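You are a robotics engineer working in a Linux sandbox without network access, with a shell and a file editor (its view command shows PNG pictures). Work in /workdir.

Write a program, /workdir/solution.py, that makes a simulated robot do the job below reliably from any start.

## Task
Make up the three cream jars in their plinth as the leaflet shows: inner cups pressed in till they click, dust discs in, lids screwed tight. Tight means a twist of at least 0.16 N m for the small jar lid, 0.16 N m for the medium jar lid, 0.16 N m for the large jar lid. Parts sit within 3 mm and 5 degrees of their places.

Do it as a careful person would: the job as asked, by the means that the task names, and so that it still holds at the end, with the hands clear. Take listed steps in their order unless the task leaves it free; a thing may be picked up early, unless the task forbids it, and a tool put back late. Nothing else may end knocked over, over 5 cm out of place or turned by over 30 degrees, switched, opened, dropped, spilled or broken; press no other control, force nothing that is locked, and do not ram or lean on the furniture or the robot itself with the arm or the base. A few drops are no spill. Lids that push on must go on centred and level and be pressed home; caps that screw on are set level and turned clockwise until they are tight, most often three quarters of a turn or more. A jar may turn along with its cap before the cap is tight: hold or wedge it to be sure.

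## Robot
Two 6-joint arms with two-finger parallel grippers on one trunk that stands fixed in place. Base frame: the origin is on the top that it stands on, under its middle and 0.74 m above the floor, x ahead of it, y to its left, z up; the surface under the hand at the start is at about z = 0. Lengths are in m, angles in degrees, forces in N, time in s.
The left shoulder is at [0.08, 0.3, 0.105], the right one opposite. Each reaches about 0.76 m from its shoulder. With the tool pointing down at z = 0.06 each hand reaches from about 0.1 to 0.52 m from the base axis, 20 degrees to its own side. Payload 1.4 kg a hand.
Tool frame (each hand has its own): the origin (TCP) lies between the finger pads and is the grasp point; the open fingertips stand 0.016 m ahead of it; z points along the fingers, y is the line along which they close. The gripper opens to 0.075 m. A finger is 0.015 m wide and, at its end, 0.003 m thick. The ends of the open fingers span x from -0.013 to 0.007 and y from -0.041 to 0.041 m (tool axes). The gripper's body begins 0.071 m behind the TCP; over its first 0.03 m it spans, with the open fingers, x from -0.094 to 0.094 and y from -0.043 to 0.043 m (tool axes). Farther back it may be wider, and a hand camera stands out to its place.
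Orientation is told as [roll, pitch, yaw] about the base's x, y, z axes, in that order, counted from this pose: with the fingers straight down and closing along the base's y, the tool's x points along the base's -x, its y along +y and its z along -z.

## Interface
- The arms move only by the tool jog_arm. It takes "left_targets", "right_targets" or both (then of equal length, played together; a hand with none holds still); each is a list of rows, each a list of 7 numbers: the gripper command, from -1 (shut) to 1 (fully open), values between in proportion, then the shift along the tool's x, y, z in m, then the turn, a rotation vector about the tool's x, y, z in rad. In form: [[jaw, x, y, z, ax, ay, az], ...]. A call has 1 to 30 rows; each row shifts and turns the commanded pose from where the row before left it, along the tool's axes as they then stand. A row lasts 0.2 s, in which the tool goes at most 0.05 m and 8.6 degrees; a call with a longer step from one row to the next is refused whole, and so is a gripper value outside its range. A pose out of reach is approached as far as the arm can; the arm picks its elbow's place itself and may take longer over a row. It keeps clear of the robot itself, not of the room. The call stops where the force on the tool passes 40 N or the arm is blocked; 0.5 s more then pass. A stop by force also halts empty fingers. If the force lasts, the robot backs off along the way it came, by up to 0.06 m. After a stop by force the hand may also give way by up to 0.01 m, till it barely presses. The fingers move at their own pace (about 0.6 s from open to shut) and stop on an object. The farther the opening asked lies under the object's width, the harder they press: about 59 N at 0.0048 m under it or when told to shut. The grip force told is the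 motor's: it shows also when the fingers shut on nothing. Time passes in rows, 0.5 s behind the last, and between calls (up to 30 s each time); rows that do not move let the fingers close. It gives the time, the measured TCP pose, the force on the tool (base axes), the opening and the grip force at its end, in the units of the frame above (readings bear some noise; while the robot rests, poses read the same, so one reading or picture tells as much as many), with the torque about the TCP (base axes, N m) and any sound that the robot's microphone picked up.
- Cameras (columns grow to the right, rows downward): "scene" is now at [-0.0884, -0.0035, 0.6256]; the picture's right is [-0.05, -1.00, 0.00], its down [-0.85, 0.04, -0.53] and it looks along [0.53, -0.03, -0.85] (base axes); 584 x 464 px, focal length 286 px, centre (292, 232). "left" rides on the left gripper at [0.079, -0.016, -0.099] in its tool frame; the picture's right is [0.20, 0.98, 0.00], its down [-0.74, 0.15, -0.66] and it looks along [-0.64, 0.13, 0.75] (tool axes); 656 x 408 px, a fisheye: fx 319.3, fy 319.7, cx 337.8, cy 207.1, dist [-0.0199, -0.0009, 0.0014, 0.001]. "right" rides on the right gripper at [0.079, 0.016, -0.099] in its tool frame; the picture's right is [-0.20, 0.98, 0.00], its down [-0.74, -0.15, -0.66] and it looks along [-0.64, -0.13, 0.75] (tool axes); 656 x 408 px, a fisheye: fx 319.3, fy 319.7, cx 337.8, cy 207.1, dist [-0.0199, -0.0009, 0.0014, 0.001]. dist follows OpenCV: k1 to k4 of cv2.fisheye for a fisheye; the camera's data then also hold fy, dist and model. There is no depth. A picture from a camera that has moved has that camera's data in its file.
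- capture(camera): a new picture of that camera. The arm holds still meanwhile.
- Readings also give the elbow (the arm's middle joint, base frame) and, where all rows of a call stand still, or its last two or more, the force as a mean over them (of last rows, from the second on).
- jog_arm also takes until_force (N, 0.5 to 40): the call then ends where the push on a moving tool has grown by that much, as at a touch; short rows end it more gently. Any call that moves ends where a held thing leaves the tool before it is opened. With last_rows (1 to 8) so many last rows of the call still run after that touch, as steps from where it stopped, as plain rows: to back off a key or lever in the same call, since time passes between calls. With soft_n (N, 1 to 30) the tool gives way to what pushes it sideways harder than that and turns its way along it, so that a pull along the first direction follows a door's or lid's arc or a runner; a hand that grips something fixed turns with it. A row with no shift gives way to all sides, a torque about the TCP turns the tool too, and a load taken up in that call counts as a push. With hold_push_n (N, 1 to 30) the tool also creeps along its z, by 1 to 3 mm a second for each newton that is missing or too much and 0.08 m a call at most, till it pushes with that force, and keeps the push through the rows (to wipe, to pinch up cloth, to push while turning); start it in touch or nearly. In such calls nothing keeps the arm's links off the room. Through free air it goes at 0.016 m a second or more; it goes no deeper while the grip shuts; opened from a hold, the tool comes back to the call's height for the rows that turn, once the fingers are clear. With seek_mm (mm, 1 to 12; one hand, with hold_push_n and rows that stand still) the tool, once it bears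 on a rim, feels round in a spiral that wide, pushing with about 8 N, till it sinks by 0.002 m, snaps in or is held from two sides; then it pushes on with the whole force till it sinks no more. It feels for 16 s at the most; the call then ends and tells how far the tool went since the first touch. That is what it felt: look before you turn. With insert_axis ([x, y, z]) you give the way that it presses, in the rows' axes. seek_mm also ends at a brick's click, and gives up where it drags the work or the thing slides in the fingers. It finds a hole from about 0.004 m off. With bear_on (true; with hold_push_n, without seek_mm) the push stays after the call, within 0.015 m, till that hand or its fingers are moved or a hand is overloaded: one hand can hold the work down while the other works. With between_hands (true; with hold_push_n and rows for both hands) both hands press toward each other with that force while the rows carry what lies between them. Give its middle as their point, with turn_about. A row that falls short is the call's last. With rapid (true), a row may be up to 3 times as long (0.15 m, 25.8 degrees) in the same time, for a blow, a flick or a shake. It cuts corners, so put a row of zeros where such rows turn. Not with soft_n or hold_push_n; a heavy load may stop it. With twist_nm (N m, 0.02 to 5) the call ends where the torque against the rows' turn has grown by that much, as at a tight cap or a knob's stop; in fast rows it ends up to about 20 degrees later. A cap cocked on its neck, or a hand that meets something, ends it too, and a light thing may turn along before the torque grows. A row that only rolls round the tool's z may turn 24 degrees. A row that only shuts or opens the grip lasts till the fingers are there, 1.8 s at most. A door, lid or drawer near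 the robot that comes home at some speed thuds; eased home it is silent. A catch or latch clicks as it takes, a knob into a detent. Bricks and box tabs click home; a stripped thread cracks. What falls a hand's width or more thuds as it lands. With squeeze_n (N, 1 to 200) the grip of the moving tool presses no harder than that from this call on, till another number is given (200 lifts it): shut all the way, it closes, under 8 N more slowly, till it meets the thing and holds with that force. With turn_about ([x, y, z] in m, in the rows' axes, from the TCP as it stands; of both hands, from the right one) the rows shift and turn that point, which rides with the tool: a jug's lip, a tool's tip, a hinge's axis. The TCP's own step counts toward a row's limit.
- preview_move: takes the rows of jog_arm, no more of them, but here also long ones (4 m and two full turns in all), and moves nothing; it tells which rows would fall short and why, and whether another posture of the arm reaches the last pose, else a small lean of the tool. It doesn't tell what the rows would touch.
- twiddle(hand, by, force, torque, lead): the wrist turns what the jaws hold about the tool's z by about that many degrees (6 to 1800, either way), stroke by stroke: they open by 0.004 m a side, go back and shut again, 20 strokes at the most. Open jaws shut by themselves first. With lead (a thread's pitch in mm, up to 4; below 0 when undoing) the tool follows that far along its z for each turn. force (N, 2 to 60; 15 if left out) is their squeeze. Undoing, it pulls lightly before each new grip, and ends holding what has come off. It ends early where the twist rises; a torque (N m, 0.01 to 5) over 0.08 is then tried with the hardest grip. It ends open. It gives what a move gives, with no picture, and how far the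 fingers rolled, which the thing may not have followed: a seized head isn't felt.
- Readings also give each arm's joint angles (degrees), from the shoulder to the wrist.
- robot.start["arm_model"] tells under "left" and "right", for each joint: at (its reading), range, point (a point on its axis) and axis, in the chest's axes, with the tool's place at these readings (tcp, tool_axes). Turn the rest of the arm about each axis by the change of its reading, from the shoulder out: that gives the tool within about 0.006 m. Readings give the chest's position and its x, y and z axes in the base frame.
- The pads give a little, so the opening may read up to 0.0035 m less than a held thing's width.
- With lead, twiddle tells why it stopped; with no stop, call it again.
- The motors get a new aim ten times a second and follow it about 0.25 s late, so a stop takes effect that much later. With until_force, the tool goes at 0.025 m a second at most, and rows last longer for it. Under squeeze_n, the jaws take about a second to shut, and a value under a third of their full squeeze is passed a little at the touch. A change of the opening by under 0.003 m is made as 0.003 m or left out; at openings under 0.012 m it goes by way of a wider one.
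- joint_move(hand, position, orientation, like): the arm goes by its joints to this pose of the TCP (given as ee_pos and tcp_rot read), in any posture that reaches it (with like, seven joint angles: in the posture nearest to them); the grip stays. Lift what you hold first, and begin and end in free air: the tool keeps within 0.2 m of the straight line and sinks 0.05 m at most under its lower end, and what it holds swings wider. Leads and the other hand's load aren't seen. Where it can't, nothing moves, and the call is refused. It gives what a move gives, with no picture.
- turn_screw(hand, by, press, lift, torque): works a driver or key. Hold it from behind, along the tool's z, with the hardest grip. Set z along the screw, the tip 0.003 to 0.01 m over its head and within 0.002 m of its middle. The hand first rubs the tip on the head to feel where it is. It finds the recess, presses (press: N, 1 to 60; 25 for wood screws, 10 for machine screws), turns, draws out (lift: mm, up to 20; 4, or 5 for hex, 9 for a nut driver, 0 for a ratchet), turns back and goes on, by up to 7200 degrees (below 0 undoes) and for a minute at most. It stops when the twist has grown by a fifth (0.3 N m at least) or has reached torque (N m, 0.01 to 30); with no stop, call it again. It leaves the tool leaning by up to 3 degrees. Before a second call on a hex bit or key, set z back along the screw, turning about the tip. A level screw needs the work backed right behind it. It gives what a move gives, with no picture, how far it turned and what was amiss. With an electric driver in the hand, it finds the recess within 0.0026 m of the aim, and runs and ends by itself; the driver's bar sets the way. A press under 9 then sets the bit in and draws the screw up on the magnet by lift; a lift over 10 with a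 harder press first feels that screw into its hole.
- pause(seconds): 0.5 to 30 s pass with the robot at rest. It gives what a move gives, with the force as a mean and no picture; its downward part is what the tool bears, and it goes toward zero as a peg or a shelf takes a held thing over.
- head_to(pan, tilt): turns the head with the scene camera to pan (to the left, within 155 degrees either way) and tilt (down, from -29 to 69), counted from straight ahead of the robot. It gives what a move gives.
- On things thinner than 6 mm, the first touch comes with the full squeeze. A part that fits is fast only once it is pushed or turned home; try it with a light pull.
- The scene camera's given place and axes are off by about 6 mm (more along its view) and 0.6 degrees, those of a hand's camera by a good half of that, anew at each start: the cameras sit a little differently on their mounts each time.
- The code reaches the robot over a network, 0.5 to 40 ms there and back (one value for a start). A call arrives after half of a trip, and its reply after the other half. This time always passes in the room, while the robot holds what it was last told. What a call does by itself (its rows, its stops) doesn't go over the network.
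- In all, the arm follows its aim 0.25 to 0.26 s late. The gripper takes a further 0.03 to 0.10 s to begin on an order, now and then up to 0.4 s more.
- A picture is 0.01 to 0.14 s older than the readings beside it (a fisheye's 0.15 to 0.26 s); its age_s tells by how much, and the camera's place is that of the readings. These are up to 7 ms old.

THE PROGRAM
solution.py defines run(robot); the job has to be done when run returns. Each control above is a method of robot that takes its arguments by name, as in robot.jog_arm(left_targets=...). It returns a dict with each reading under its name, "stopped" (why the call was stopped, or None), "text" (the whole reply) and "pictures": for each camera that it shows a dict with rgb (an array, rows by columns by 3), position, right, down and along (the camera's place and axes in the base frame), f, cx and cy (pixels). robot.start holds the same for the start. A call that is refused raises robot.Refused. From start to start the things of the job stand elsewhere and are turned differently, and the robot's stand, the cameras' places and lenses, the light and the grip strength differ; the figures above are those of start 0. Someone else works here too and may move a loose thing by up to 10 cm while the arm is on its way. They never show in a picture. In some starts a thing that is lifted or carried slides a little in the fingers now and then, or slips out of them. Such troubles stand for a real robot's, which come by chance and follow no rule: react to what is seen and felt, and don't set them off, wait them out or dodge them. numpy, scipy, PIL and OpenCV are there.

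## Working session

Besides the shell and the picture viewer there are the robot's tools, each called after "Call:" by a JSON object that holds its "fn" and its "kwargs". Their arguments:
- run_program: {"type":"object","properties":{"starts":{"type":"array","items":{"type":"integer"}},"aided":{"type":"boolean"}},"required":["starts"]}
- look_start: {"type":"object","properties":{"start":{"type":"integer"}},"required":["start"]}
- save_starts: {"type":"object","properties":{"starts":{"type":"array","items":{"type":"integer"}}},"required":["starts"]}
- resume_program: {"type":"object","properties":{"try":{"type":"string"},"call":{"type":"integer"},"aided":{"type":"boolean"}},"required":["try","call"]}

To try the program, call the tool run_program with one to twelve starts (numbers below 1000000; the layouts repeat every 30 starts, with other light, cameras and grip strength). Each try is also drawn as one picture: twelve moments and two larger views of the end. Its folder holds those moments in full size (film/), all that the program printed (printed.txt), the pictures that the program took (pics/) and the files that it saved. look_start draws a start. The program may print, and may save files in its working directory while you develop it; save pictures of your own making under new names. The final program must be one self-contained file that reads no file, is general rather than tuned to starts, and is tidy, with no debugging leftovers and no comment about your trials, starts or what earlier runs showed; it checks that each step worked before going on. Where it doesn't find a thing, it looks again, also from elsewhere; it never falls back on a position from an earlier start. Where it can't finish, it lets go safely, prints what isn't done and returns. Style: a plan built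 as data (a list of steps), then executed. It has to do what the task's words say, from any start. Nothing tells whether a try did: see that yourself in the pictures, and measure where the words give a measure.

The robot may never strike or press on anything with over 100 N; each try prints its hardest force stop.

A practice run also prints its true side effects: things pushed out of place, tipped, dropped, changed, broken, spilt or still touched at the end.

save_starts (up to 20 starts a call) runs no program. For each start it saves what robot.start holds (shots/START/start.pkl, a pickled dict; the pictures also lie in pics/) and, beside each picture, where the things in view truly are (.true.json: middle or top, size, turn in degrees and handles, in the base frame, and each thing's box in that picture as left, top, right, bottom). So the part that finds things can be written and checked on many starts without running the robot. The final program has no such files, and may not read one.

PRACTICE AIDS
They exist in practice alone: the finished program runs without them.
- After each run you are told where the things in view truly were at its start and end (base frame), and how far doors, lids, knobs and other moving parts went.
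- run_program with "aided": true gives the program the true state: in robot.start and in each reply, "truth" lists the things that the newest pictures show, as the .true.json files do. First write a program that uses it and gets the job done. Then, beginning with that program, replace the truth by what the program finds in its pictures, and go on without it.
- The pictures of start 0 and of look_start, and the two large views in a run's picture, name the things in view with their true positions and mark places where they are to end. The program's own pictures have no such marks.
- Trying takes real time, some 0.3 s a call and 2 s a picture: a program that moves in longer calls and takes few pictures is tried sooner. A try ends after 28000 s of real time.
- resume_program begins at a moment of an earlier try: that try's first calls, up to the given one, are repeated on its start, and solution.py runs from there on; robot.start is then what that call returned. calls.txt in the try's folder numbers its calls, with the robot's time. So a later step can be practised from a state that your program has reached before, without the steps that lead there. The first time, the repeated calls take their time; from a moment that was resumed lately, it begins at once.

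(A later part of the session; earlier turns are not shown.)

```bash
cd /workdir && cat src/f_search.py src/g_moves.py
```

```text
from e_bench import *
# ---------------------------------------------------------------- finding the plinth and the parts

MAP_POINTS = np.insert(np.mgrid[-0.12:0.62:0.002, -0.62:0.62:0.002].transpose(1, 2, 0), 2, 0.025, axis=2)
FOUND = 0.56         # the support that bears a loose part out
UNBLEACHED = 0.35    # the share of a lid that stays gold in a glare
SIGHT = 0.34         # how far a hand camera tells parts apart


def find_plinth(picture, blockers=()):
    """The plinth's pose from a picture of the whole bench, or None."""
    guesses = [pose(rot(UP * turn * DEG), (x, y, PLINTH_TOP))
               for x in (0.22, 0.32, 0.42) for y in np.arange(-0.2, 0.21, 0.1) for turn in range(-24, 25, 6)]

    def level(guess):
        return near(pose(rot(UP * bearing(guess[:3, 0])), (*guess[:2, 3], PLINTH_TOP)),
                    (0.02, 0.02, 0.0005), (0.001, 0.001, 0.1))

    fit = picture.find(PLINTH, guesses, 0.06, level, blockers, keep=5)
    return flattened(fit.pose) if fit.support > 0.35 else None


def find_leaflet(picture, bench):
    """Notes the leaflet's pose from a picture of the whole bench, if it shows there."""
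    usual = bench.board @ pose(p=LEAFLET_NEAR)
    guesses = [usual @ pose(rot(UP * turn * DEG), Y_AXIS * y) for y in np.arange(-0.12, 0.13, 0.04) for turn in (-4, 0, 4)]
    upright = near(usual, (0.01, 0.1, 0.001), (0.002, 0.002, 0.05))
    fit = picture.find(leaflet_shape(LEAFLET_HALF, 0.0), guesses, 0.03, lambda _: upright)
    if fit.support > 0.45 and fit.breadth > 0.12:
        bench.leaflet = leaflet_shape(LEAFLET_HALF, 0.016), fit.pose


def flattened(plinth):
    return pose(rot(UP * bearing(plinth[:3, 0])), (*plinth[:2, 3], PLINTH_TOP))


@functools.cache
def ring_filter(radius):
    y, x = np.mgrid[-20:21, -20:21]
    turn, weight = np.arctan2(y, x), np.exp(-0.5 * ((np.hypot(x, y) - radius) / 1.2) ** 2)
    return np.float32(np.array([-np.cos(turn), -np.sin(turn), np.cos(2 * turn), np.sin(2 * turn)]) * weight / weight.sum() / 2)


def shades(rgb):
    """The colour key of the parts that each pixel could belong to, or -1."""
    red, green, blue = np.moveaxis(np.log(rgb + 12), -1, 0)
    return np.select([green - blue > 0.3, red - green > 0.17, (red > 4.1) & (red - green > -0.12)],
                     [GOLD.argmax(), PINK.argmax(), LIGHT.argmax()], -1)


def right_colour(picture, bench, part, place):
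    """How fully (0 to 1) the picture fills a part's outline with its colour."""
    pixels = picture.edges(part.shape, place, bench.things([part]))[1]
    if len(pixels) < 8:
        return 0.0
    weights = shares(pixels)
    inside = [np.int32(pixels + (weights @ pixels - pixels) * share + 0.5) for share in (0.15, 0.45)]
    filled = np.mean([weights @ (shades(picture.rgb[at[:, 1], at[:, 0]]) == part.colour) for at in inside])
    return min(1.0, filled / (UNBLEACHED if part.kind == "lid" else 0.85))


def blobs(picture, bench):
    """Roundish patches of about a part's size, the clearest first: their colours and places."""
    pixels = np.float32(picture.pixels(MAP_POINTS))
    overhead = cv2.remap(np.float32(picture.channels / picture.faint), pixels, None, cv2.INTER_LINEAR,
                         borderMode=cv2.BORDER_REPLICATE)
    slopes = np.array(np.gradient(cv2.GaussianBlur(overhead, (0, 0), 0.8), axis=(1, 0)))
    x, y = slopes / (np.hypot(*slopes) + 0.4)
    planes = (x, y, x * x - y * y, 2 * x * y)
    roundness = np.max([sum(cv2.filter2D(plane, -1, kernel) for plane, kernel in zip(planes, ring_filter(radius)))
                        for radius in (7, 8.5, 10, 11.5, 13, 14.5, 16)], axis=0)
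    rgb = cv2.remap(picture.rgb, pixels, None, cv2.INTER_LINEAR)
    colour = shades(cv2.blur(rgb, (9, 9)))
    colour[cv2.blur(np.float32(shades(rgb) == GOLD.argmax()), (17, 17)) > UNBLEACHED] = GOLD.argmax()
    score = np.take_along_axis(roundness, colour[..., None], 2)[..., 0] * (picture.covers(pixels) & (colour >= 0))
    peaks = (score == cv2.dilate(score, np.ones((15, 15)))) & (score > 0.14)
    order = np.argsort(-score[peaks])
    colours, points = colour[peaks][order], MAP_POINTS[peaks][order]
    shown = bench.on_table(points) & ~picture.hidden(points, [bench.leaflet], -0.01)
    return list(zip(colours[shown], points[shown]))


def landed(bench, part, R, point):
    """The pose of a part that is turned like this and let down over a point."""
    place = pose(R, (*point[:2], 0.0)) @ pose(p=-part.shape.middle)
    corners = carry(place, part.shape.corners)
    floor = np.where(bench.on_plinth(corners) & bench.on_plinth(point), PLINTH_TOP, bench.ground(corners, -0.003))
    for other in bench.parts.values():
        if other.home:
            over_it = np.linalg.norm(corners[:, :2] - other.pose[:2, 3], axis=1) < other.half - 0.004
            floor = np.maximum(floor, over_it * (other.pose[2, 3] + other.height - 0.008 * (other.kind == "disc")))
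    return shifted(place, UP * (floor - corners[:, 2]).max())


def stances(bench, part, point):
    """The ways a part may stand near a point, and the ways it may have fallen."""
    spins = [rot(UP * part.period * k / 4) for k in range(4)] if part.period else [np.eye(3)]
    leans = [np.eye(3)]
    outside, local = bench.off_board(point), carry(inverse(bench.board), point)
    for axis in (0, 1):
        if abs(outside[axis]) < part.half + 0.012 and outside[1 - axis] < part.half + 0.012:
            outward = bench.board[:3, axis] * np.sign(local[axis])
            leans += [rot(np.cross(UP, outward) * lean * DEG) for lean in (12, 24)]
    about = [heading(turn * DEG) for turn in range(0, 360, 30)]
    if part.kind == "disc":
        fallen = [rot(axis * lean * DEG) @ rot(UP * bearing(axis)) for axis in about for lean in (40, 156)]
    else:
        fallen = [rot(axis * 90 * DEG) @ rot(UP * bearing(axis)) for axis in about]
        fallen += [rot(X_AXIS * np.pi) @ spin for spin in spins]
    return ([landed(bench, part, lean @ spin, point) for lean in leans for spin in spins],
            [landed(bench, part, R, point) for R in fallen])


def resting(bench, part, guess):
    """A prior: about this pose, with the part's lowest point on the ground."""
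    about = near(guess, 0.01, 10 * DEG)
    if bench.on_plinth(carry(guess, part.shape.middle)):
        return about

    def prior(place):
        corners = carry(place, part.shape.corners)
        return np.r_[about(place), (corners[:, 2] - bench.ground(corners, -0.003)).min() / 0.0015]
    return prior


def follow_up(picture, bench, part, guesses, reach):
    """Fits a resting part by its edges."""
    fit = picture.find(part.shape, guesses, reach, lambda guess: resting(bench, part, guess), bench.things([part]), 2)
    fit.support = min(fit.support, 3.5 * fit.breadth)
    return fit


def refind(picture, bench, part, guesses, reach):
    """The same, with its support cut down where the colour or the size in the picture is in doubt."""
    fit = follow_up(picture, bench, part, guesses, reach)
    fit.support *= min(right_colour(picture, bench, part, fit.pose), fit.count / 40)
    return fit


def recognise(picture, bench, part, point):
    """Fits a part near a point, however it stands or lies."""
    standing, fallen = (refind(picture, bench, part, guesses, 0.02) for guesses in stances(bench, part, point))
    return fallen if fallen.evidence > standing.evidence + 10 and fallen.support > standing.support + 0.05 else standing


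def in_view(picture, bench, part, place):
    return (np.linalg.norm(place[:3, 3] - picture.camera[:3, 3]) < SIGHT - 0.03
            and picture.edges(part.shape, place, bench.things([part]))[4] > 0.8)


def survey(picture, bench, loose, anywhere=False):
    """Brings the loose parts in a hand camera's picture up to date, and gives those that it shows."""
    shown, hints = [], [(part.colour, part.trace) for part in loose if part.trace is not None]
    for part in loose:
        if part.pose is not None and in_view(picture, bench, part, part.pose):
            fit = refind(picture, bench, part, [part.pose], 0.01) if part.sure else None
            if fit and fit.support > FOUND:
                part.pose = fit.pose
                shown.append(part)
            else:
                hints.append((part.colour, part.middle))
                part.pose, part.sure = None, False
    if any(part.pose is None for part in loose):
        patches = hints + [(colour, point) for colour, point in blobs(picture, bench)
                           if np.linalg.norm(point - picture.camera[:3, 3]) < SIGHT
                           and (anywhere or not bench.on_plinth(point, -0.004))]
        sought = [part for part in loose if not part.sure]
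        for part in seek(picture, bench, sought, patches, FOUND, 8 if anywhere else 3):
            part.sure = True
            shown.append(part)
    return shown


def seek(picture, bench, sought, patches, least, spare):
    """Matches parts with the patches of a picture that no other part accounts for; gives those matched."""
    known = [part for part in bench.parts.values() if part.pose is not None and part not in sought and not part.home]
    kept, matches = {part: part.pose for part in sought}, []
    for part in sought:
        part.pose = None
    for colour in {part.colour for part in sought if kept[part] is None}:
        parts, points = [part for part in sought if part.colour == colour], []
        for shade, point in patches:
            if (shade == colour and all(np.linalg.norm(point - other.middle) > other.half + 0.008 for other in known)
                    and all(np.linalg.norm(point[:2] - other[:2]) > 0.012 for other in points)):
                points.append(point)
        fits = [[recognise(picture, bench, part, point) for point in points[:len(parts) + spare]] for part in parts]
        matches += assign(parts, fits, [least + 0.1 * (kept[part] is not None) for part in parts])
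    for part in sought:
        part.pose = kept[part]
    for part, fit in matches:
        part.pose = fit.pose
    return [part for part, _ in matches]


def assign(parts, fits, least):
    """Gives each part at most one of its fits, and no two parts the same place."""
    worth = np.array([[fit.count * (fit.support - bar) * (fit.view > 0.65) for fit in row]
                      for row, bar in zip(fits, least)]).clip(0)
    for first, second in itertools.combinations(range(worth.shape[1]), 2):
        a, b = (carry(fits[worth[:, k].argmax()][k].pose, parts[worth[:, k].argmax()].shape.middle) for k in (first, second))
        if np.linalg.norm(a - b) < 0.028 and worth[:, second].any():
            for row, values in zip(fits, worth):
                if values[second] > values[first]:
                    row[first], values[first] = row[second], values[second]
                values[second] = 0
    return [(parts[i], fits[i][j]) for i, j in zip(*linear_sum_assignment(-worth)) if worth[i, j] > 0]
from f_search import *
# ---------------------------------------------------------------- getting about

TRAVEL_HEIGHT = 0.13
TRAVEL_GAP = 0.012


def over(point, yaw, height):
    return pose(rot(UP * yaw) @ TOOL_DOWN, (point[0], point[1], height))


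def yaw_of(tool):
    return bearing(np.cross(tool[:3, 1], UP))


def backed(tool, distance):
    return tool @ pose(p=-UP * distance)


def outline(arm):
    """Points on the hand and on what it holds, in the tool's frame."""
    points = hand_points(round(arm.opening, 3))
    return points if arm.held is None else np.vstack([points, carry(arm.grip, arm.held.shape.corners)])


def nearly(arm, goal, pivot=None, margin=JOINT_MARGIN):
    """The pose, turned no more than the arm needs to reach it, or None."""
    azimuth = arm.azimuth(goal[:3, 3])
    easy = over(goal[:3, 3], azimuth + np.clip(wrap(yaw_of(goal) - azimuth), -80 * DEG, 80 * DEG), goal[2, 3])
    for share in (0, 0.25, 0.5, 1):
        found = arm.leaned(between(goal, easy, share), pivot, margin=margin)
        if found is not None:
            return found
    return None


def aloft(arm, goal):
    """The pose at travelling height over a goal, or None."""
    height = max(TRAVEL_HEIGHT, 0.094 + outline(arm)[:, 2].max())
    if goal[2, 3] > height - 0.002:
        return nearly(arm, goal)
    return nearly(arm, shifted(goal, UP * (height - goal[2, 3])), margin=2.5 * DEG)


def tucked(joints):
    """The posture with the hand drawn in and up."""
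    return np.r_[joints[0], 0, 100 * DEG, 70 * DEG, 90 * DEG, joints[5]]


def clear_way(arm, bench, goal):
    """Whether a pose is near by, with nothing in the straight way to it."""
    here, points = arm.tool, outline(arm)
    step = pose_step(inverse(here) @ goal)
    if np.linalg.norm(step[:3]) > 0.12 or np.linalg.norm(step[3:]) > 45 * DEG:
        return False
    marks = [between(here, goal, share) for share in np.linspace(0, 1, 9)[1:]]
    return all(arm.reaches(mark, 0.0) and bench.clearance(carry(mark, points)) > 0.008 for mark in marks)


def swing_route(arm, bench, first, last):
    """Joint angles along the freest way between two postures, drawing the hand in if need be."""
    points, routes = outline(arm), []
    for by_way_of in ([], [first], [last], [first, last]):
        marks = [first, *map(tucked, by_way_of), last]
        route = [a + (b - a) * share for a, b in zip(marks, marks[1:])
                 for share in np.linspace(0, 1, 2 + int(np.abs(b - a).max() / (7 * DEG)))[1:]]
        if bench.plinth is None:
            routes.append((-len(marks), route))
            continue
        gap = min((bench.clearance(carry(arm.chain.true(joints), points)) for joints in route[:-1]), default=1)
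        routes.append((-min(gap, TRAVEL_GAP), route))
        if gap > TRAVEL_GAP:
            break
    return min(routes, key=lambda entry: entry[0])[1]


def swing_over(arm, bench, goal):
    """Goes up, and over everything to a pose at travelling height."""
    last = arm.joints_for(goal)
    for _ in range(3):
        above = aloft(arm, arm.tool)
        first = arm.joints if above is None else arm.joints_for(above)
        route = [first, *swing_route(arm, bench, first, last)]
        if above is not None and arm.tool[2, 3] < TRAVEL_HEIGHT - 0.03:
            arm.draw(above)
        arm.trim = np.eye(4)
        if arm.follow([arm.chain.read(joints) for joints in route])["stopped"]:
            raise Trouble("the arm met something on its way")
        if np.abs(arm.joints - last).max() < 14 * DEG:
            if np.abs(arm.joints - last).max() > 2 * DEG:
                arm.glide(goal)
            return
        arm.take_posture(tucked(arm.joints))
    raise Trouble("the arm does not get there")


def travel(arm, bench, goal):
    """Goes to a pose: straight where that is free, else over everything and down."""
    if goal is None or bench.plinth is None or not clear_way(arm, bench, goal):
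        above = None if goal is None else aloft(arm, goal)
        if above is None:
            raise Trouble("a place is out of reach")
        swing_over(arm, bench, above)
        if above[2, 3] < goal[2, 3] + 0.002:
            return
    if arm.glide(goal, 0.7)["stopped"]:
        raise Trouble("the hand met something on its way")
    if np.linalg.norm(arm.miss(goal)[0]) > 0.03:
        raise Trouble("the hand does not get there")


def withdraw(arm, clear, further=0.02):
    """Draws the tool back along its axis until it is clear of a part, and then a little further."""
    for distance, go in ((clear, arm.draw), (further, arm.glide)):
        goal = arm.leaned(backed(arm.tool, distance), carry(arm.tool, UP * (TIP - distance)))
        go(backed(arm.tool, distance) if goal is None else goal)


def park(arm, bench):
    """Draws the hand in and swings it as far to its own side as there is room."""
    for out in arm.sign * np.array([62, 50, 38, 26]) * DEG:
        goal = arm.leaned(over(arm.base + 0.19 * heading(out), out, 0.15))
        if bench.plinth is not None and bench.clearance(carry(goal, hand_points(OPEN))) > 0.035:
            break
    if np.linalg.norm(arm.tool[:3, 3] - goal[:3, 3]) > 0.025:
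        travel(arm, bench, goal)


def lookout(arm, point, yaw=None):
    """A pose at travelling height from which the hand camera sees a point well, or None."""
    yaws = [arm.azimuth(point)] if yaw is None else [yaw, arm.azimuth(point)]
    for yaw, drawn_in in itertools.product(yaws, (0, 0.04, 0.08, 0.12, -0.04, -0.08)):
        spot = point - drawn_in * heading(arm.azimuth(point))
        goal = arm.leaned(over(spot, yaw, TRAVEL_HEIGHT + 0.004), np.r_[spot[:2], 0.02], 24 * DEG)
        if goal is not None:
            return goal
    return None


# ---------------------------------------------------------------- looking with a hand camera


def snap(arm, bench):
    """Takes a picture with the hand camera, placed by the plinth where that is in view."""
    arm.take(arm.robot.pause(seconds=0.5))
    picture = Picture(arm.robot.capture(camera=arm.side)["pictures"][arm.side], arm.tool @ arm.chain.mount())
    mount_picture(arm, picture)
    fit = sight_plinth(picture, bench, rough=len(arm.chain.views) < 3)
    if fit is not None:
        anchor(arm, bench, inverse(picture.camera) @ fit.pose, fit.info)
        mount_picture(arm, picture)
    return picture


def mount_picture(arm, picture):
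    tool = arm.tool
    picture.camera, picture.blockers = tool @ arm.chain.mount(), [(hand_shape(round(arm.opening, 3)), tool)]
    if arm.held:
        picture.blockers.append((arm.held.shape, tool @ arm.grip))


def sight_plinth(picture, bench, rough):
    """Fits the plinth, together with the jars that stand in it; gives None where too little shows."""
    jars = [part for part in bench.parts.values() if part.home and part.kind == "jar"]
    shape = Group([(PLINTH, np.eye(4))] + [(jar.shape, inverse(bench.plinth) @ bench.seat(jar)) for jar in jars])
    others = bench.placed(jars)
    if len(picture.edges(shape, bench.plinth, others)[0]) < 45:
        return None
    for reach, turns, least, count in [(0.006, [0], 0.45, 32), (0.04, np.arange(-10.5, 11, 3.5), 0.5, 55)][rough:]:
        guesses = [bench.plinth @ pose(rot(UP * turn * DEG)) for turn in turns]
        fit = picture.find(shape, guesses, reach, lambda guess: near(guess, 0.02, 0.1), others)
        if fit.support > least and fit.count > count and fit.breadth > 0.06:
            return picture.fit(shape, fit.pose, near(fit.pose, 0.02, 0.1), others, (2, 1.5))
    return None


def anchor(arm, bench, seen, info):
    """Squares the arm's calibration with a sight of the plinth, or notes that the plinth has moved."""
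    chain, joints = arm.chain, arm.joints + arm.play

    def amiss(slack):
        step = pose_step(inverse(bench.plinth) @ chain.true(joints) @ chain.mount() @ seen)
        return np.linalg.solve(info + np.diag((slack * VIEW_SPREAD) ** -2), info @ step)

    step = amiss(np.array([20, 20, 2, 2, 2, 20]))
    if len(chain.views) >= CALIBRATION_VIEWS - 2 and (np.hypot(*step[:2]) > 0.008 or abs(step[5]) > 2.5 * DEG):
        bench.move_plinth(bench.plinth @ step_pose(step * [1, 1, 0, 0, 0, 1]))
    elif all(np.linalg.norm(joints - old[0]) > 12 * DEG for old in chain.views):
        chain.learn_plinth(joints, seen, info, bench.plinth)
    arm.trim = bench.plinth @ inverse(step_pose(amiss(np.array([4, 4, 2, 2, 2, 4])))) @ inverse(bench.plinth)


def study_fingers(arm, data):
    """Finds where the camera sits on the hand from its picture of the empty fingers."""
    picture = Picture(data, arm.chain.told_mount)
    guesses = [pose(p=UP * z) for z in (-0.006, -0.003, 0, 0.003, 0.006)]
    fit = picture.find(hand_shape(round(arm.opening, 4)), guesses, 0.01, lambda _: near(np.eye(4), 0.004, 0.25 * DEG))
    if fit.support > 0.6:
        arm.chain.learn_fingers(inverse(picture.camera) @ fit.pose, fit.info)
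    return fit.support > 0.6


def study_grip(arm, picture):
    """Finds how the held part sits in the fingers; tells whether it could."""
    part, tool = arm.held, arm.tool
    picture.blockers, bite = picture.blockers[:1], UP * (TIP - BITE)

    def pinched(guess):
        about = near(guess, 0.003, 5 * DEG)

        def prior(place):
            grip = inverse(tool) @ place
            return np.r_[about(place), (grip[:3, 3] + grip[:3, 2] * part.tips)[1] / 0.001, grip[1, 2] / (2 * DEG)]
        return prior

    def search(reach, turns):
        guesses = [tool @ turned(arm.grip, rot(Y_AXIS * turn * DEG), bite) for turn in turns]
        return picture.find(part.shape, guesses, reach, pinched)

    fit = search(0.004, [0])
    if fit.support < 0.6:
        fit = max(fit, search(0.012, range(-40, 41, 10)), key=lambda other: other.support + 0.05 * (other is fit))
    unmoved = np.linalg.norm(pose_step(inverse(tool @ arm.grip) @ fit.pose)[:3]) < 0.0015
    if fit.support > 0.42:
        arm.grip = inverse(tool) @ fit.pose
    mount_picture(arm, picture)
    return fit.support > (0.3 if unmoved else 0.42)


def calibration_poses(arm, bench):
    """Poses that show the plinth and differ as much as they can."""
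    lens, choices = Lens(arm.robot.start["pictures"][arm.side]), []
    pockets = carry(bench.plinth, [(x, y, 0) for x, y, _ in POCKETS])
    for turn, radius, roll, lean in itertools.product((-25, 0, 25), (0.2, 0.28, 0.36, 0.43), range(-100, 101, 25), (0, 15)):
        azimuth = arm.azimuth(pockets[1]) + turn * DEG
        goal = over(arm.base + radius * heading(azimuth), azimuth + roll * DEG, TRAVEL_HEIGHT + 0.005)
        goal = turned(goal, rot(np.cross(heading(azimuth), UP) * lean * DEG), goal[:3, 3])
        pixels = lens.project(carry(inverse(goal @ arm.chain.mount()), pockets))
        if (lens.covers(pixels, 35).all() and pixels[:, 1].mean() < 170 and arm.reaches(goal, 4 * DEG)
                and bench.clearance(carry(goal, outline(arm))) > 0.03):
            choices.append((arm.joints_for(goal), goal))
    chosen = sorted(choices, key=lambda choice: np.linalg.norm(choice[0] - arm.chain.home))[:1]
    weights = np.array([2, 2, 2, 2, 2, 0.7])
    while len(chosen) < min(CALIBRATION_VIEWS, len(choices)):
        chosen.append(max(choices, key=lambda c: min(np.linalg.norm(weights * (c[0] - old[0])) for old in chosen)))
    return [goal for _, goal in chosen[:1] + sorted(chosen[1:], key=lambda choice: choice[0][5])]
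```

```bash
cd /workdir && cat src/h_grasps.py src/i_cell.py
```

```text
from g_moves import *
# ---------------------------------------------------------------- choosing grasps and places

MOST_TILT = 41 * DEG         # of the tool
# How far over its seat a part begins to enter.
ENTRY = {"jar": lambda part: POCKET_DEPTH, "cup": lambda part: part.height - 0.0015,
         "disc": lambda part: 0.0062, "lid": lambda part: 0.01}


@dataclass
class Grasp:
    arm: Arm
    hold: np.ndarray         # the tool's pose in the part's frame
    settled: np.ndarray      # the same once the fingers have squared the part up
    span: float              # the part's width between the fingers
    opening: float
    direct: bool             # whether the part can go to its seat like this


def hold_pose(part, yaw, pitch=0.0, roll=0.0, by_rim=False):
    height = (0.0025 if by_rim else part.tips) + BITE
    if abs(pitch) > 110 * DEG:
        height = 0.004 if by_rim else 0.01
    elif part.kind == "disc":
        height += 0.004 * abs(np.sin(pitch)) + 0.005 * abs(np.sin(roll))
    R = rot(UP * yaw) @ TOOL_DOWN @ rot(Y_AXIS * pitch) @ rot(X_AXIS * roll)
    return backed(pose(R, UP * height), TIP - BITE)


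def depth(part, hold):
    """How far the tool must draw back for its tips to be clear of the part."""
    return TIP - carry(inverse(hold), part.shape.corners)[:, 2].min()


def just_clear(arm, part, hold, tool):
    """The tool's pose with its tips just clear of the part that it is to take, or None."""
    clear = depth(part, hold) + 0.005
    return arm.leaned(backed(tool, clear), carry(tool, UP * (TIP - clear)), 18 * DEG, 3 * DEG)


def free_room(bench, tool, opening, but, backs=(0.0, 0.015)):
    """The least gap to other things as the hand comes down on a pose."""
    points = [carry(backed(tool, back), hand_points(round(opening, 3))) for back in backs]
    return min(bench.headroom(points[0]) + 0.004, *(bench.clearance(there, but) for there in points))


def holds(part):
    """Ways to take a part as (yaw, pitch, roll, by its rim), in groups from the best to the worst.

    A disc is taken by its tab, unless that is out of reach or the disc lies on it."""
    round_yaws, pitches = np.arange(0, 359, 15), (0, 8, 16, 24, 32)
    if part.kind == "disc":
        styles = [((0, 180), pitch, roll, False) for pitch in pitches for roll in (0, 8, 16)]
        styles += [(round_yaws, pitch, 0, True) for pitch in (0, 12, 24)]
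        styles += [((90, 270), pitch, roll, True) for pitch in (116, 120, 124, 155) for roll in (0, 8, 16)]
    else:
        yaws, rolls = ((0, 90, 180, 270), (0, 8, 16)) if part.kind == "jar" else (round_yaws, (0,))
        styles = [(yaws, pitch, roll, False)
                  for pitch in (*pitches, 40, 52, 58, 70, 90, 142, 148, 160, 180) for roll in rolls]
    for yaws, pitch, roll, by_rim in sorted(styles, key=lambda style: style[1] + 1.5 * style[2] + 26 * style[3]):
        yield [(yaw * DEG, p * DEG, r * DEG, by_rim) for yaw in yaws for p in {pitch, -pitch} for r in {roll, -roll}]


@dataclass
class Shun:
    """A grasp not to try again, nor those within some turn of it. With no arm, just a place to avoid."""
    arm: Arm
    tool: np.ndarray
    turn: float = 20 * DEG

    def covers(self, arm, tool):
        step = pose_step(inverse(self.tool) @ tool)
        return arm is self.arm and np.linalg.norm(step[:3]) < 0.03 and np.linalg.norm(step[3:]) < self.turn


def best_grasp(arm, bench, part, place, shunned=(), least=0.003, margin=2 * JOINT_MARGIN):
    """The best way for an arm to take a part that lies at a place, with its cost, or None."""
    found = []
    for rank, group in enumerate(holds(part)):
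        for yaw, pitch, roll, by_rim in group:
            hold = hold_pose(part, yaw, pitch, roll, by_rim)
            tool, span = place @ hold, 2 * part.half - 0.01 if by_rim else part.width
            slant = angle(tool[:3, 2], -UP)
            if slant > MOST_TILT or any(shun.covers(arm, tool) for shun in shunned):
                continue
            joints = arm.joints_for(tool)
            if (arm.chain.room(joints, span + 0.012) < margin
                    or not arm.reaches(backed(tool, min(0.02, depth(part, hold))), margin / 2)
                    or just_clear(arm, part, hold, tool) is None):
                continue
            for slack in (0.018, 0.012):
                opening = min(OPEN, span + slack)
                room, spare = free_room(bench, tool, opening, [part]), arm.chain.room(joints, opening)
                if room > least:
                    cost = (rank + 400 * max(0, 0.009 - room) + 0.4 * abs(joints[5]) + 60 * (0.018 - slack)
                            + 0.3 * abs(joints[5] - arm.joints[5]) + 12 * max(0, 7 * DEG - spare) + slant)
                    settled = hold_pose(part, yaw, pitch, 0.0, by_rim)
                    found.append((cost, Grasp(arm, hold, settled, span, opening, pitch == 0 and not by_rim)))
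                if room > 0.009:
                    break
        if found and min(cost for cost, _ in found) < rank + 2:
            break
    return min(found, key=lambda entry: entry[0], default=None)


def tool_at_seat(bench, part, grip, yaw, rise=0.0):
    return bench.seat(part) @ pose(rot(UP * yaw), UP * rise) @ inverse(grip)


def seating(arm, bench, part, grip):
    """The best turn at which an arm brings a part to its seat, with its cost, or None."""
    found = []
    for yaw in np.arange(0, 359, 90 if part.kind == "jar" else 10) * DEG:
        seated, entering = (tool_at_seat(bench, part, grip, yaw, rise) for rise in (0, ENTRY[part.kind](part) + 0.003))
        if not arm.reaches(seated):
            continue
        able = arm.leaned(entering, carry(entering, grip[:3, 3]), 6 * DEG)
        room = free_room(bench, seated, part.width + 0.01, bench.stack(part), (0.0,))
        if able is not None and room > 0.001:
            joints = arm.joints_for(able)
            roll = abs(joints[5] - 95 * DEG) if part.kind == "lid" else 0.2 * abs(joints[5])
            found.append((roll + 60 * angle(able[:3, 2], entering[:3, 2]) + 400 * max(0, 0.008 - room)
                          + 12 * max(0, 7 * DEG - arm.chain.room(joints)), yaw))
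    return min(found, default=None)


def free_spots(bench, part, arm, taker, avoided):
    """Some flat places with room for a part that both arms reach, the best first."""
    ring = np.array([1.3 * part.half * heading(turn * DEG) + UP * z
                     for turn in range(0, 360, 30) for z in (0.012, 0.025)])
    found, spots = [], []
    for x, y in itertools.product(np.arange(0.08, 0.47, 0.008), np.arange(-0.36, 0.361, 0.015)):
        spot, beyond = np.array([x, y, 0.0]), bench.off_board((x, y, 0.0)).max()
        radii = [np.linalg.norm(spot - other.base) for other in (arm, taker)]
        flat = not -0.018 < beyond < 1.3 * part.half + 0.003
        if (flat and min(radii) > 0.22 and radii[0] < 0.44 and radii[1] < 0.5 and np.hypot(x, y) > 0.12
                and all(np.linalg.norm((spot - other)[:2]) > 0.04 for other in avoided)):
            room = bench.clearance(spot + ring, [part])
            if room > 0.006:
                found.append((max(0, 0.04 - room) + 0.5 * max(0, max(radii) - 0.36) + 0.03 * abs(x - 0.22)
                              + max(0, part.half + 0.008 - abs(beyond)), spot))
    for _, spot in sorted(found, key=lambda entry: entry[0]):
        if len(spots) < 20 and all(np.linalg.norm(spot - other) > 0.024 for other in spots):
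            spots.append(spot)
    return spots


def come_to_rest(bench, part, place):
    """The pose that a part falls to when it is let go of there."""
    lean = tilt(place)
    if lean < (95 if part.kind == "disc" else 30) * DEG:
        lean = 0.0
    elif lean < 130 * DEG:
        lean = 90 * DEG
    fall = rot(unit(np.cross(UP, place[:3, 2])) * (lean - tilt(place)))
    return landed(bench, part, fall @ place[:3, :3], carry(place, part.shape.middle))


def laying(arm, bench, spot, slant, upright):
    """The tool's poses that put the held part down on a spot, the best first."""
    part, grip, found = arm.held, arm.grip, []
    for yaw in np.arange(0, 359, 20) * DEG:
        R = over(spot, yaw, 0)[:3, :3] @ rot(Y_AXIS * slant) @ grip[:3, :3]
        tool = landed(bench, part, swing(R[:, 2], UP) @ R if upright else R, spot) @ inverse(grip)
        joints = arm.joints_for(shifted(tool, UP * 0.02))
        spare = min(arm.chain.room(there, arm.span + 0.016) for there in (joints, arm.joints_for(tool)))
        if spare > JOINT_MARGIN:
            room = free_room(bench, tool, arm.span + 0.014, [part])
            if room > 0.004:
                found.append((400 * max(0, 0.012 - room) + 0.4 * abs(joints[5] - arm.joints[5])
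                              + 6 * max(0, 10 * DEG - spare), tool))
    return [tool for _, tool in sorted(found, key=lambda entry: entry[0])]


def setting_down(arm, bench, taker, spots):
    """The tool's pose that puts the held part down as upright as can be, or None.

    If it can be, the part is so turned that the taker can pick it up square, or else right it further."""
    part, grip = arm.held, arm.grip
    pitch = np.arctan2(grip[0, 2], -grip[2, 2])
    leans = (0, 10, 20, 78, 84, 90, 155) if part.kind == "disc" else (0, 10, 20, 90, 100, 110, 180)
    takeable = anywhere = None
    for lean, spot in itertools.product(np.array(leans) * DEG, spots):
        slant = pitch - np.sign(pitch) * lean
        if abs(slant) < MOST_TILT and (anywhere is None or lean < 130 * DEG):
            for tool in laying(arm, bench, spot, slant, lean == 0):
                place = come_to_rest(bench, part, tool @ grip)
                _, grasp = best_grasp(taker, bench, part, place) or (None, None)
                if grasp and (grasp.direct or angle(grasp.hold[:3, 2], -UP) < tilt(place) - 27 * DEG):
                    return tool
                takeable = tool if grasp and takeable is None else takeable
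                anywhere = tool if anywhere is None else anywhere
    return anywhere if takeable is None else takeable


def roll_range(arm, axis, height):
    """The longest run of yaws, in clockwise order, at which the upright tool reaches a point."""
    yaws = arm.azimuth(axis) + np.arange(120, -121, -5) * DEG
    runs = [list(run) for able, run in itertools.groupby(yaws, lambda yaw: arm.reaches(over(axis, yaw, height), 2 * DEG)) if able]
    return max(runs, key=len, default=[])
from h_grasps import *
# ---------------------------------------------------------------- finding, taking and putting down

MOST_SWEEPS = 2


class Cell:
    """The robot at its bench. One arm works at a time, while the other is parked."""

    def __init__(self, robot):
        self.robot, self.bench = robot, Bench()
        self.arms = [Arm(robot, side) for side in ("left", "right")]
        self.decoys, self.shunned = [], []      # places that held nothing, grasps that failed
        self.misses = 0                         # close looks in a row that did not show the part

    def go(self, arm, goal):
        for other in self.arms:
            if other is not arm:
                park(other, self.bench)
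        travel(arm, self.bench, goal)

    def scene(self):
        for arm in self.arms:
            park(arm, self.bench)
        data = self.robot.capture(camera="scene")["pictures"]["scene"]
        return Picture(data, camera_pose(data))

    def overview(self):
        """Looks in a picture of the whole bench for the parts that no hand camera has placed."""
        bench, picture = self.bench, self.scene()
        sought = [part for part in bench.loose() if not part.sure]
        for part in sought:
            part.pose = None
        patches = [(colour, point) for colour, point in blobs(picture, bench) if not bench.on_plinth(point, -0.004)
                   and not any(arm.masks(picture.camera[:3, 3], point) for arm in self.arms)
                   and all(np.linalg.norm(point[:2] - decoy[:2]) > 0.02 for decoy in self.decoys)]
        seek(picture, bench, sought, patches, 0.35, 8)

    def check_plinth(self):
        """Looks whether the plinth has been moved."""
        picture, plinth = self.scene(), self.bench.plinth
        if picture.fit(PLINTH, plinth, near(plinth, 0.004, DEG), self.bench.placed()).support < 0.3:
            found = find_plinth(picture)
            if found is not None:
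                self.bench.move_plinth(found)

    def look(self, arm, anywhere=False):
        picture = snap(arm, self.bench)
        return survey(picture, self.bench, [part for part in self.bench.loose() if part is not arm.held], anywhere)

    def nearest(self, point):
        return min(self.arms, key=lambda arm: np.linalg.norm(point - arm.base))

    def nearest_hand(self, point):
        return min(self.arms, key=lambda arm: np.linalg.norm(point - arm.tool[:3, 3]))

    def look_over(self, spot):
        """Brings the nearer hand camera to bear on a place; gives the arm, or None where it can't."""
        arm = self.nearest(spot)
        goal = lookout(arm, spot)
        if goal is None or not self.bench.on_table(spot) or self.bench.clearance(carry(goal, outline(arm))) < TRAVEL_GAP:
            return None
        self.go(arm, goal)
        if arm.jaw < OPEN:
            arm.spread(OPEN)
        return arm

    def look_for(self, part, spots):
        for spot in spots:
            arm = self.look_over(spot)
            if arm and part in self.look(arm, anywhere=True):
                return

    def sweep(self, part):
        """Looks for a part all over the bench with the hand cameras."""
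        spots = [carry(self.bench.plinth, (-0.02, y, 0)) for y in (0.08, -0.08)]
        for arm in self.arms:
            spots += [arm.base + radius * heading(-arm.sign * turn * DEG) for radius, turns in
                      ((0.36, (-35, -5, 25, 55, 75)), (0.17, (85, 45, 0, -45))) for turn in turns]
        part.sweeps += 1
        self.look_for(part, spots if part.sweeps <= MOST_SWEEPS else [])
        if part.pose is None:
            self.decoys.clear()
            raise Trouble("it is nowhere to be seen")

    def seaters(self, part):
        """The arms that can put a part in its place, the best first."""
        grip, seat = inverse(hold_pose(part, 0.0)), self.bench.seat(part)[:3, 3]
        options = [(seating(arm, self.bench, part, grip), arm) for arm in self.arms]
        costs = {arm: option[0] + 20 * np.linalg.norm(seat - arm.base) for option, arm in options if option}
        if not costs:
            raise Trouble("its place is out of reach")
        return [arm for arm in sorted(costs, key=costs.get) if costs[arm] < min(costs.values()) + 1.5]

    def choose(self, part, seaters, favourite=None, present=None):
        """The best grasp by either arm, or None. The arm that is present has the benefit of the doubt."""
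        for least in (0.003, -0.001):
            options = [best_grasp(arm, self.bench, part, part.pose, self.shunned, least,
                                  JOINT_MARGIN * (1 if arm is present else 2)) for arm in self.arms]
            options = [(cost + 4 * (grasp.arm not in seaters or not grasp.direct)
                        - 2 * (grasp.arm is present) - 8 * (grasp.arm is favourite), grasp)
                       for cost, grasp in filter(None, options)]
            if options:
                return min(options, key=lambda option: option[0])[1]
        return None

    def choose_here(self, part, seaters, favourite, arm):
        """The same with a hand over the part: its fingers are set, and the robot has agreed to its grasp."""
        while (grasp := self.choose(part, seaters, favourite, arm)) and grasp.arm is arm:
            if abs(arm.jaw - grasp.opening) > 0.001:
                arm.spread(grasp.opening)
            if arm.allows(part.pose @ grasp.hold):
                break
            self.shunned.append(Shun(arm, part.pose @ grasp.hold, 10 * DEG))
        return grasp

    def approach(self, part, seaters, favourite=None):
        """Brings a hand just over a part that it has seen from there; gives the grasp, or None if there is none."""
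        if part.pose is None and part.trace is not None:
            self.look_for(part, [part.trace])
        part.trace = None
        for attempt in range(6):
            if part.pose is None and attempt < 4:
                self.overview()
            if part.pose is None:
                self.sweep(part)
            spot, grasp = part.middle, self.choose(part, seaters, favourite)
            arm = grasp.arm if grasp else self.nearest(spot)
            self.go(arm, lookout(arm, spot, grasp and yaw_of(part.pose @ grasp.hold)))
            if arm.jaw < OPEN:
                arm.spread(OPEN)
            if part not in self.look(arm, self.bench.on_plinth(spot)) and not part.sure:
                self.decoys.append(spot)
                part.pose = None
                continue
            grasp = self.choose_here(part, seaters, favourite, arm)
            if grasp is None:
                return None
            if grasp.arm is not arm:
                favourite = grasp.arm
            elif np.linalg.norm(part.middle - spot) < 0.04 and self.poise(part, grasp):
                return grasp
        raise Trouble("it is never where it was seen")

    def poise(self, part, grasp):
        """Looks at a part from close over its grasp; tells whether it is still there."""
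        arm, tool, before = grasp.arm, part.pose @ grasp.hold, part.pose
        self.go(arm, nearly(arm, backed(tool, depth(part, grasp.hold) + 0.02), tool[:3, 3]))
        picture = snap(arm, self.bench)
        fit = follow_up(picture, self.bench, part, [part.pose], 0.006)
        if fit.support < 0.5 or fit.count < 30 or np.linalg.norm(fit.pose[:3, 3] - before[:3, 3]) > 0.012:
            self.misses += 1
            if self.misses % 2 == 0:
                self.shunned.append(Shun(arm, tool))
            part.pose, part.sure = None, False
            survey(picture, self.bench, self.bench.loose())
            return False
        spin = 0.0 if part.period else rotvec(before[:3, :3].T @ fit.pose[:3, :3])[2]
        part.pose, self.misses = fit.pose @ pose(rot(-UP * spin)), 0
        return True

    def take(self, part, grasp):
        """Shuts the poised hand on a part and lifts it."""
        arm, tool, bite = grasp.arm, part.pose @ grasp.hold, UP * (TIP - BITE)
        clear = depth(part, grasp.hold) + 0.005
        self.shunned.append(Shun(arm, tool))
        above = just_clear(arm, part, grasp.hold, tool)
        if above is None:
            raise Trouble("it is out of reach")
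        arm.glide(above, 0.5)
        arm.settle(above, 0.0012, bite, 0.003, tries=4)
        if not arm.feel_to(tool, bite, 10):
            withdraw(arm, clear)
            raise Trouble("the fingers met something on the way down")
        arm.settle(tool, 0.0012, bite, 0.001, tries=5)
        arm.shut(part.squeeze)
        if not grasp.span - 0.0075 < arm.opening < grasp.span + 0.004 or arm.opening < 0.0012:
            arm.spread(grasp.opening)
            withdraw(arm, clear)
            raise Trouble("the fingers did not shut on it")
        self.shunned.pop()
        self.decoys.clear()
        arm.held, arm.grip, arm.span, part.pose, part.sure = part, inverse(grasp.settled), grasp.span, None, False
        lifted = arm.leaned(shifted(arm.tool, UP * 0.04))
        arm.draw(shifted(arm.tool, UP * 0.04) if lifted is None else lifted)

    def see_hold(self, arm):
        """Takes a picture and finds the held part in it; gives the picture and whether it was found."""
        arm.check_hold()
        picture = snap(arm, self.bench)
        arm.check_hold()
        return picture, study_grip(arm, picture)

    def release(self, arm, slack=0.012):
        part, clear = arm.held, depth(arm.held, inverse(arm.grip)) + 0.004
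        part.pose, arm.held = arm.tool @ arm.grip, None
        arm.spread(arm.span + slack)
        arm.still(2)
        withdraw(arm, clear)

    def spot_for(self, arm, taker):
        """The tool's pose that puts the held part on a free place where the taker can get it."""
        for avoided in ([shun.tool[:3, 3] for shun in self.shunned], []):
            tool = setting_down(arm, self.bench, taker, free_spots(self.bench, arm.held, arm, taker, avoided))
            if tool is not None:
                return tool
        raise Trouble("there is no free place to put it down")

    def set_down(self, arm, taker):
        part, tool = arm.held, self.spot_for(arm, taker)
        self.go(arm, nearly(arm, shifted(tool, UP * 0.07), carry(tool, arm.grip[:3, 3])))
        picture, _ = self.see_hold(arm)
        survey(picture, self.bench, [other for other in self.bench.loose() if other is not part and other.pose is not None])
        tool = self.spot_for(arm, taker)
        self.go(arm, arm.leaned(shifted(tool, UP * 0.02)))
        arm.check_hold()
        arm.glide(shifted(tool, UP * 0.004), 0.3)
        for attempt in range(5):
            corners = carry(arm.tool @ arm.grip, part.shape.corners)
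            if self.bench.headroom(corners) < (0.001 if attempt < 4 else 0.008):
                break
            arm.glide(tool, 0.3, until_force=8)
        else:
            self.shunned.append(Shun(None, tool))
            raise Trouble("it does not come down on the bench")
        self.release(arm, 0.016)
        part.pose, part.sure = come_to_rest(self.bench, part, part.pose), tilt(part.pose) < 30 * DEG

    def make_room(self, part):
        """Moves away the loose part that stands closest to one that no hand can get at."""
        self.shunned.clear()
        apart = {other: np.linalg.norm(other.middle - part.middle) for other in self.bench.loose()
                 if other is not part and other.pose is not None}
        other = min(apart, key=apart.get, default=None)
        grasp = self.approach(other, self.arms) if other and apart[other] < 0.08 else None
        if grasp is None:
            raise Trouble("no hand can get at it")
        self.shunned.append(Shun(None, other.pose))
        self.take(other, grasp)
        self.see_hold(grasp.arm)
        self.set_down(grasp.arm, grasp.arm)

    def fetch(self, part):
        """Gets a part square into a hand that can put it in its place, and gives that arm."""
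        seaters, handed_to = self.seaters(part), None
        for _ in range(6):
            grasp = self.approach(part, seaters, handed_to)
            if grasp is None:
                self.make_room(part)
                continue
            arm = grasp.arm
            self.take(part, grasp)
            _, seen = self.see_hold(arm)
            if seen and arm in seaters and grasp.span == part.width and angle(arm.grip[:3, 2], -UP) < 7 * DEG:
                return arm
            handed_to = None if arm in seaters else seaters[0]
            self.set_down(arm, handed_to or arm)
        raise Trouble("it would not sit square in the hand")

    def let_go(self):
        """Leaves both hands empty, open and clear of the work."""
        for arm, _ in itertools.product(self.arms, range(3)):
            if arm.held is not None:
                with contextlib.suppress(Trouble):
                    arm.check_hold()
                    self.set_down(arm, arm)
        for arm in self.arms:
            if arm.tool[2, 3] < TRAVEL_HEIGHT - 0.03:
                withdraw(arm, 0.02, 0.01)
```

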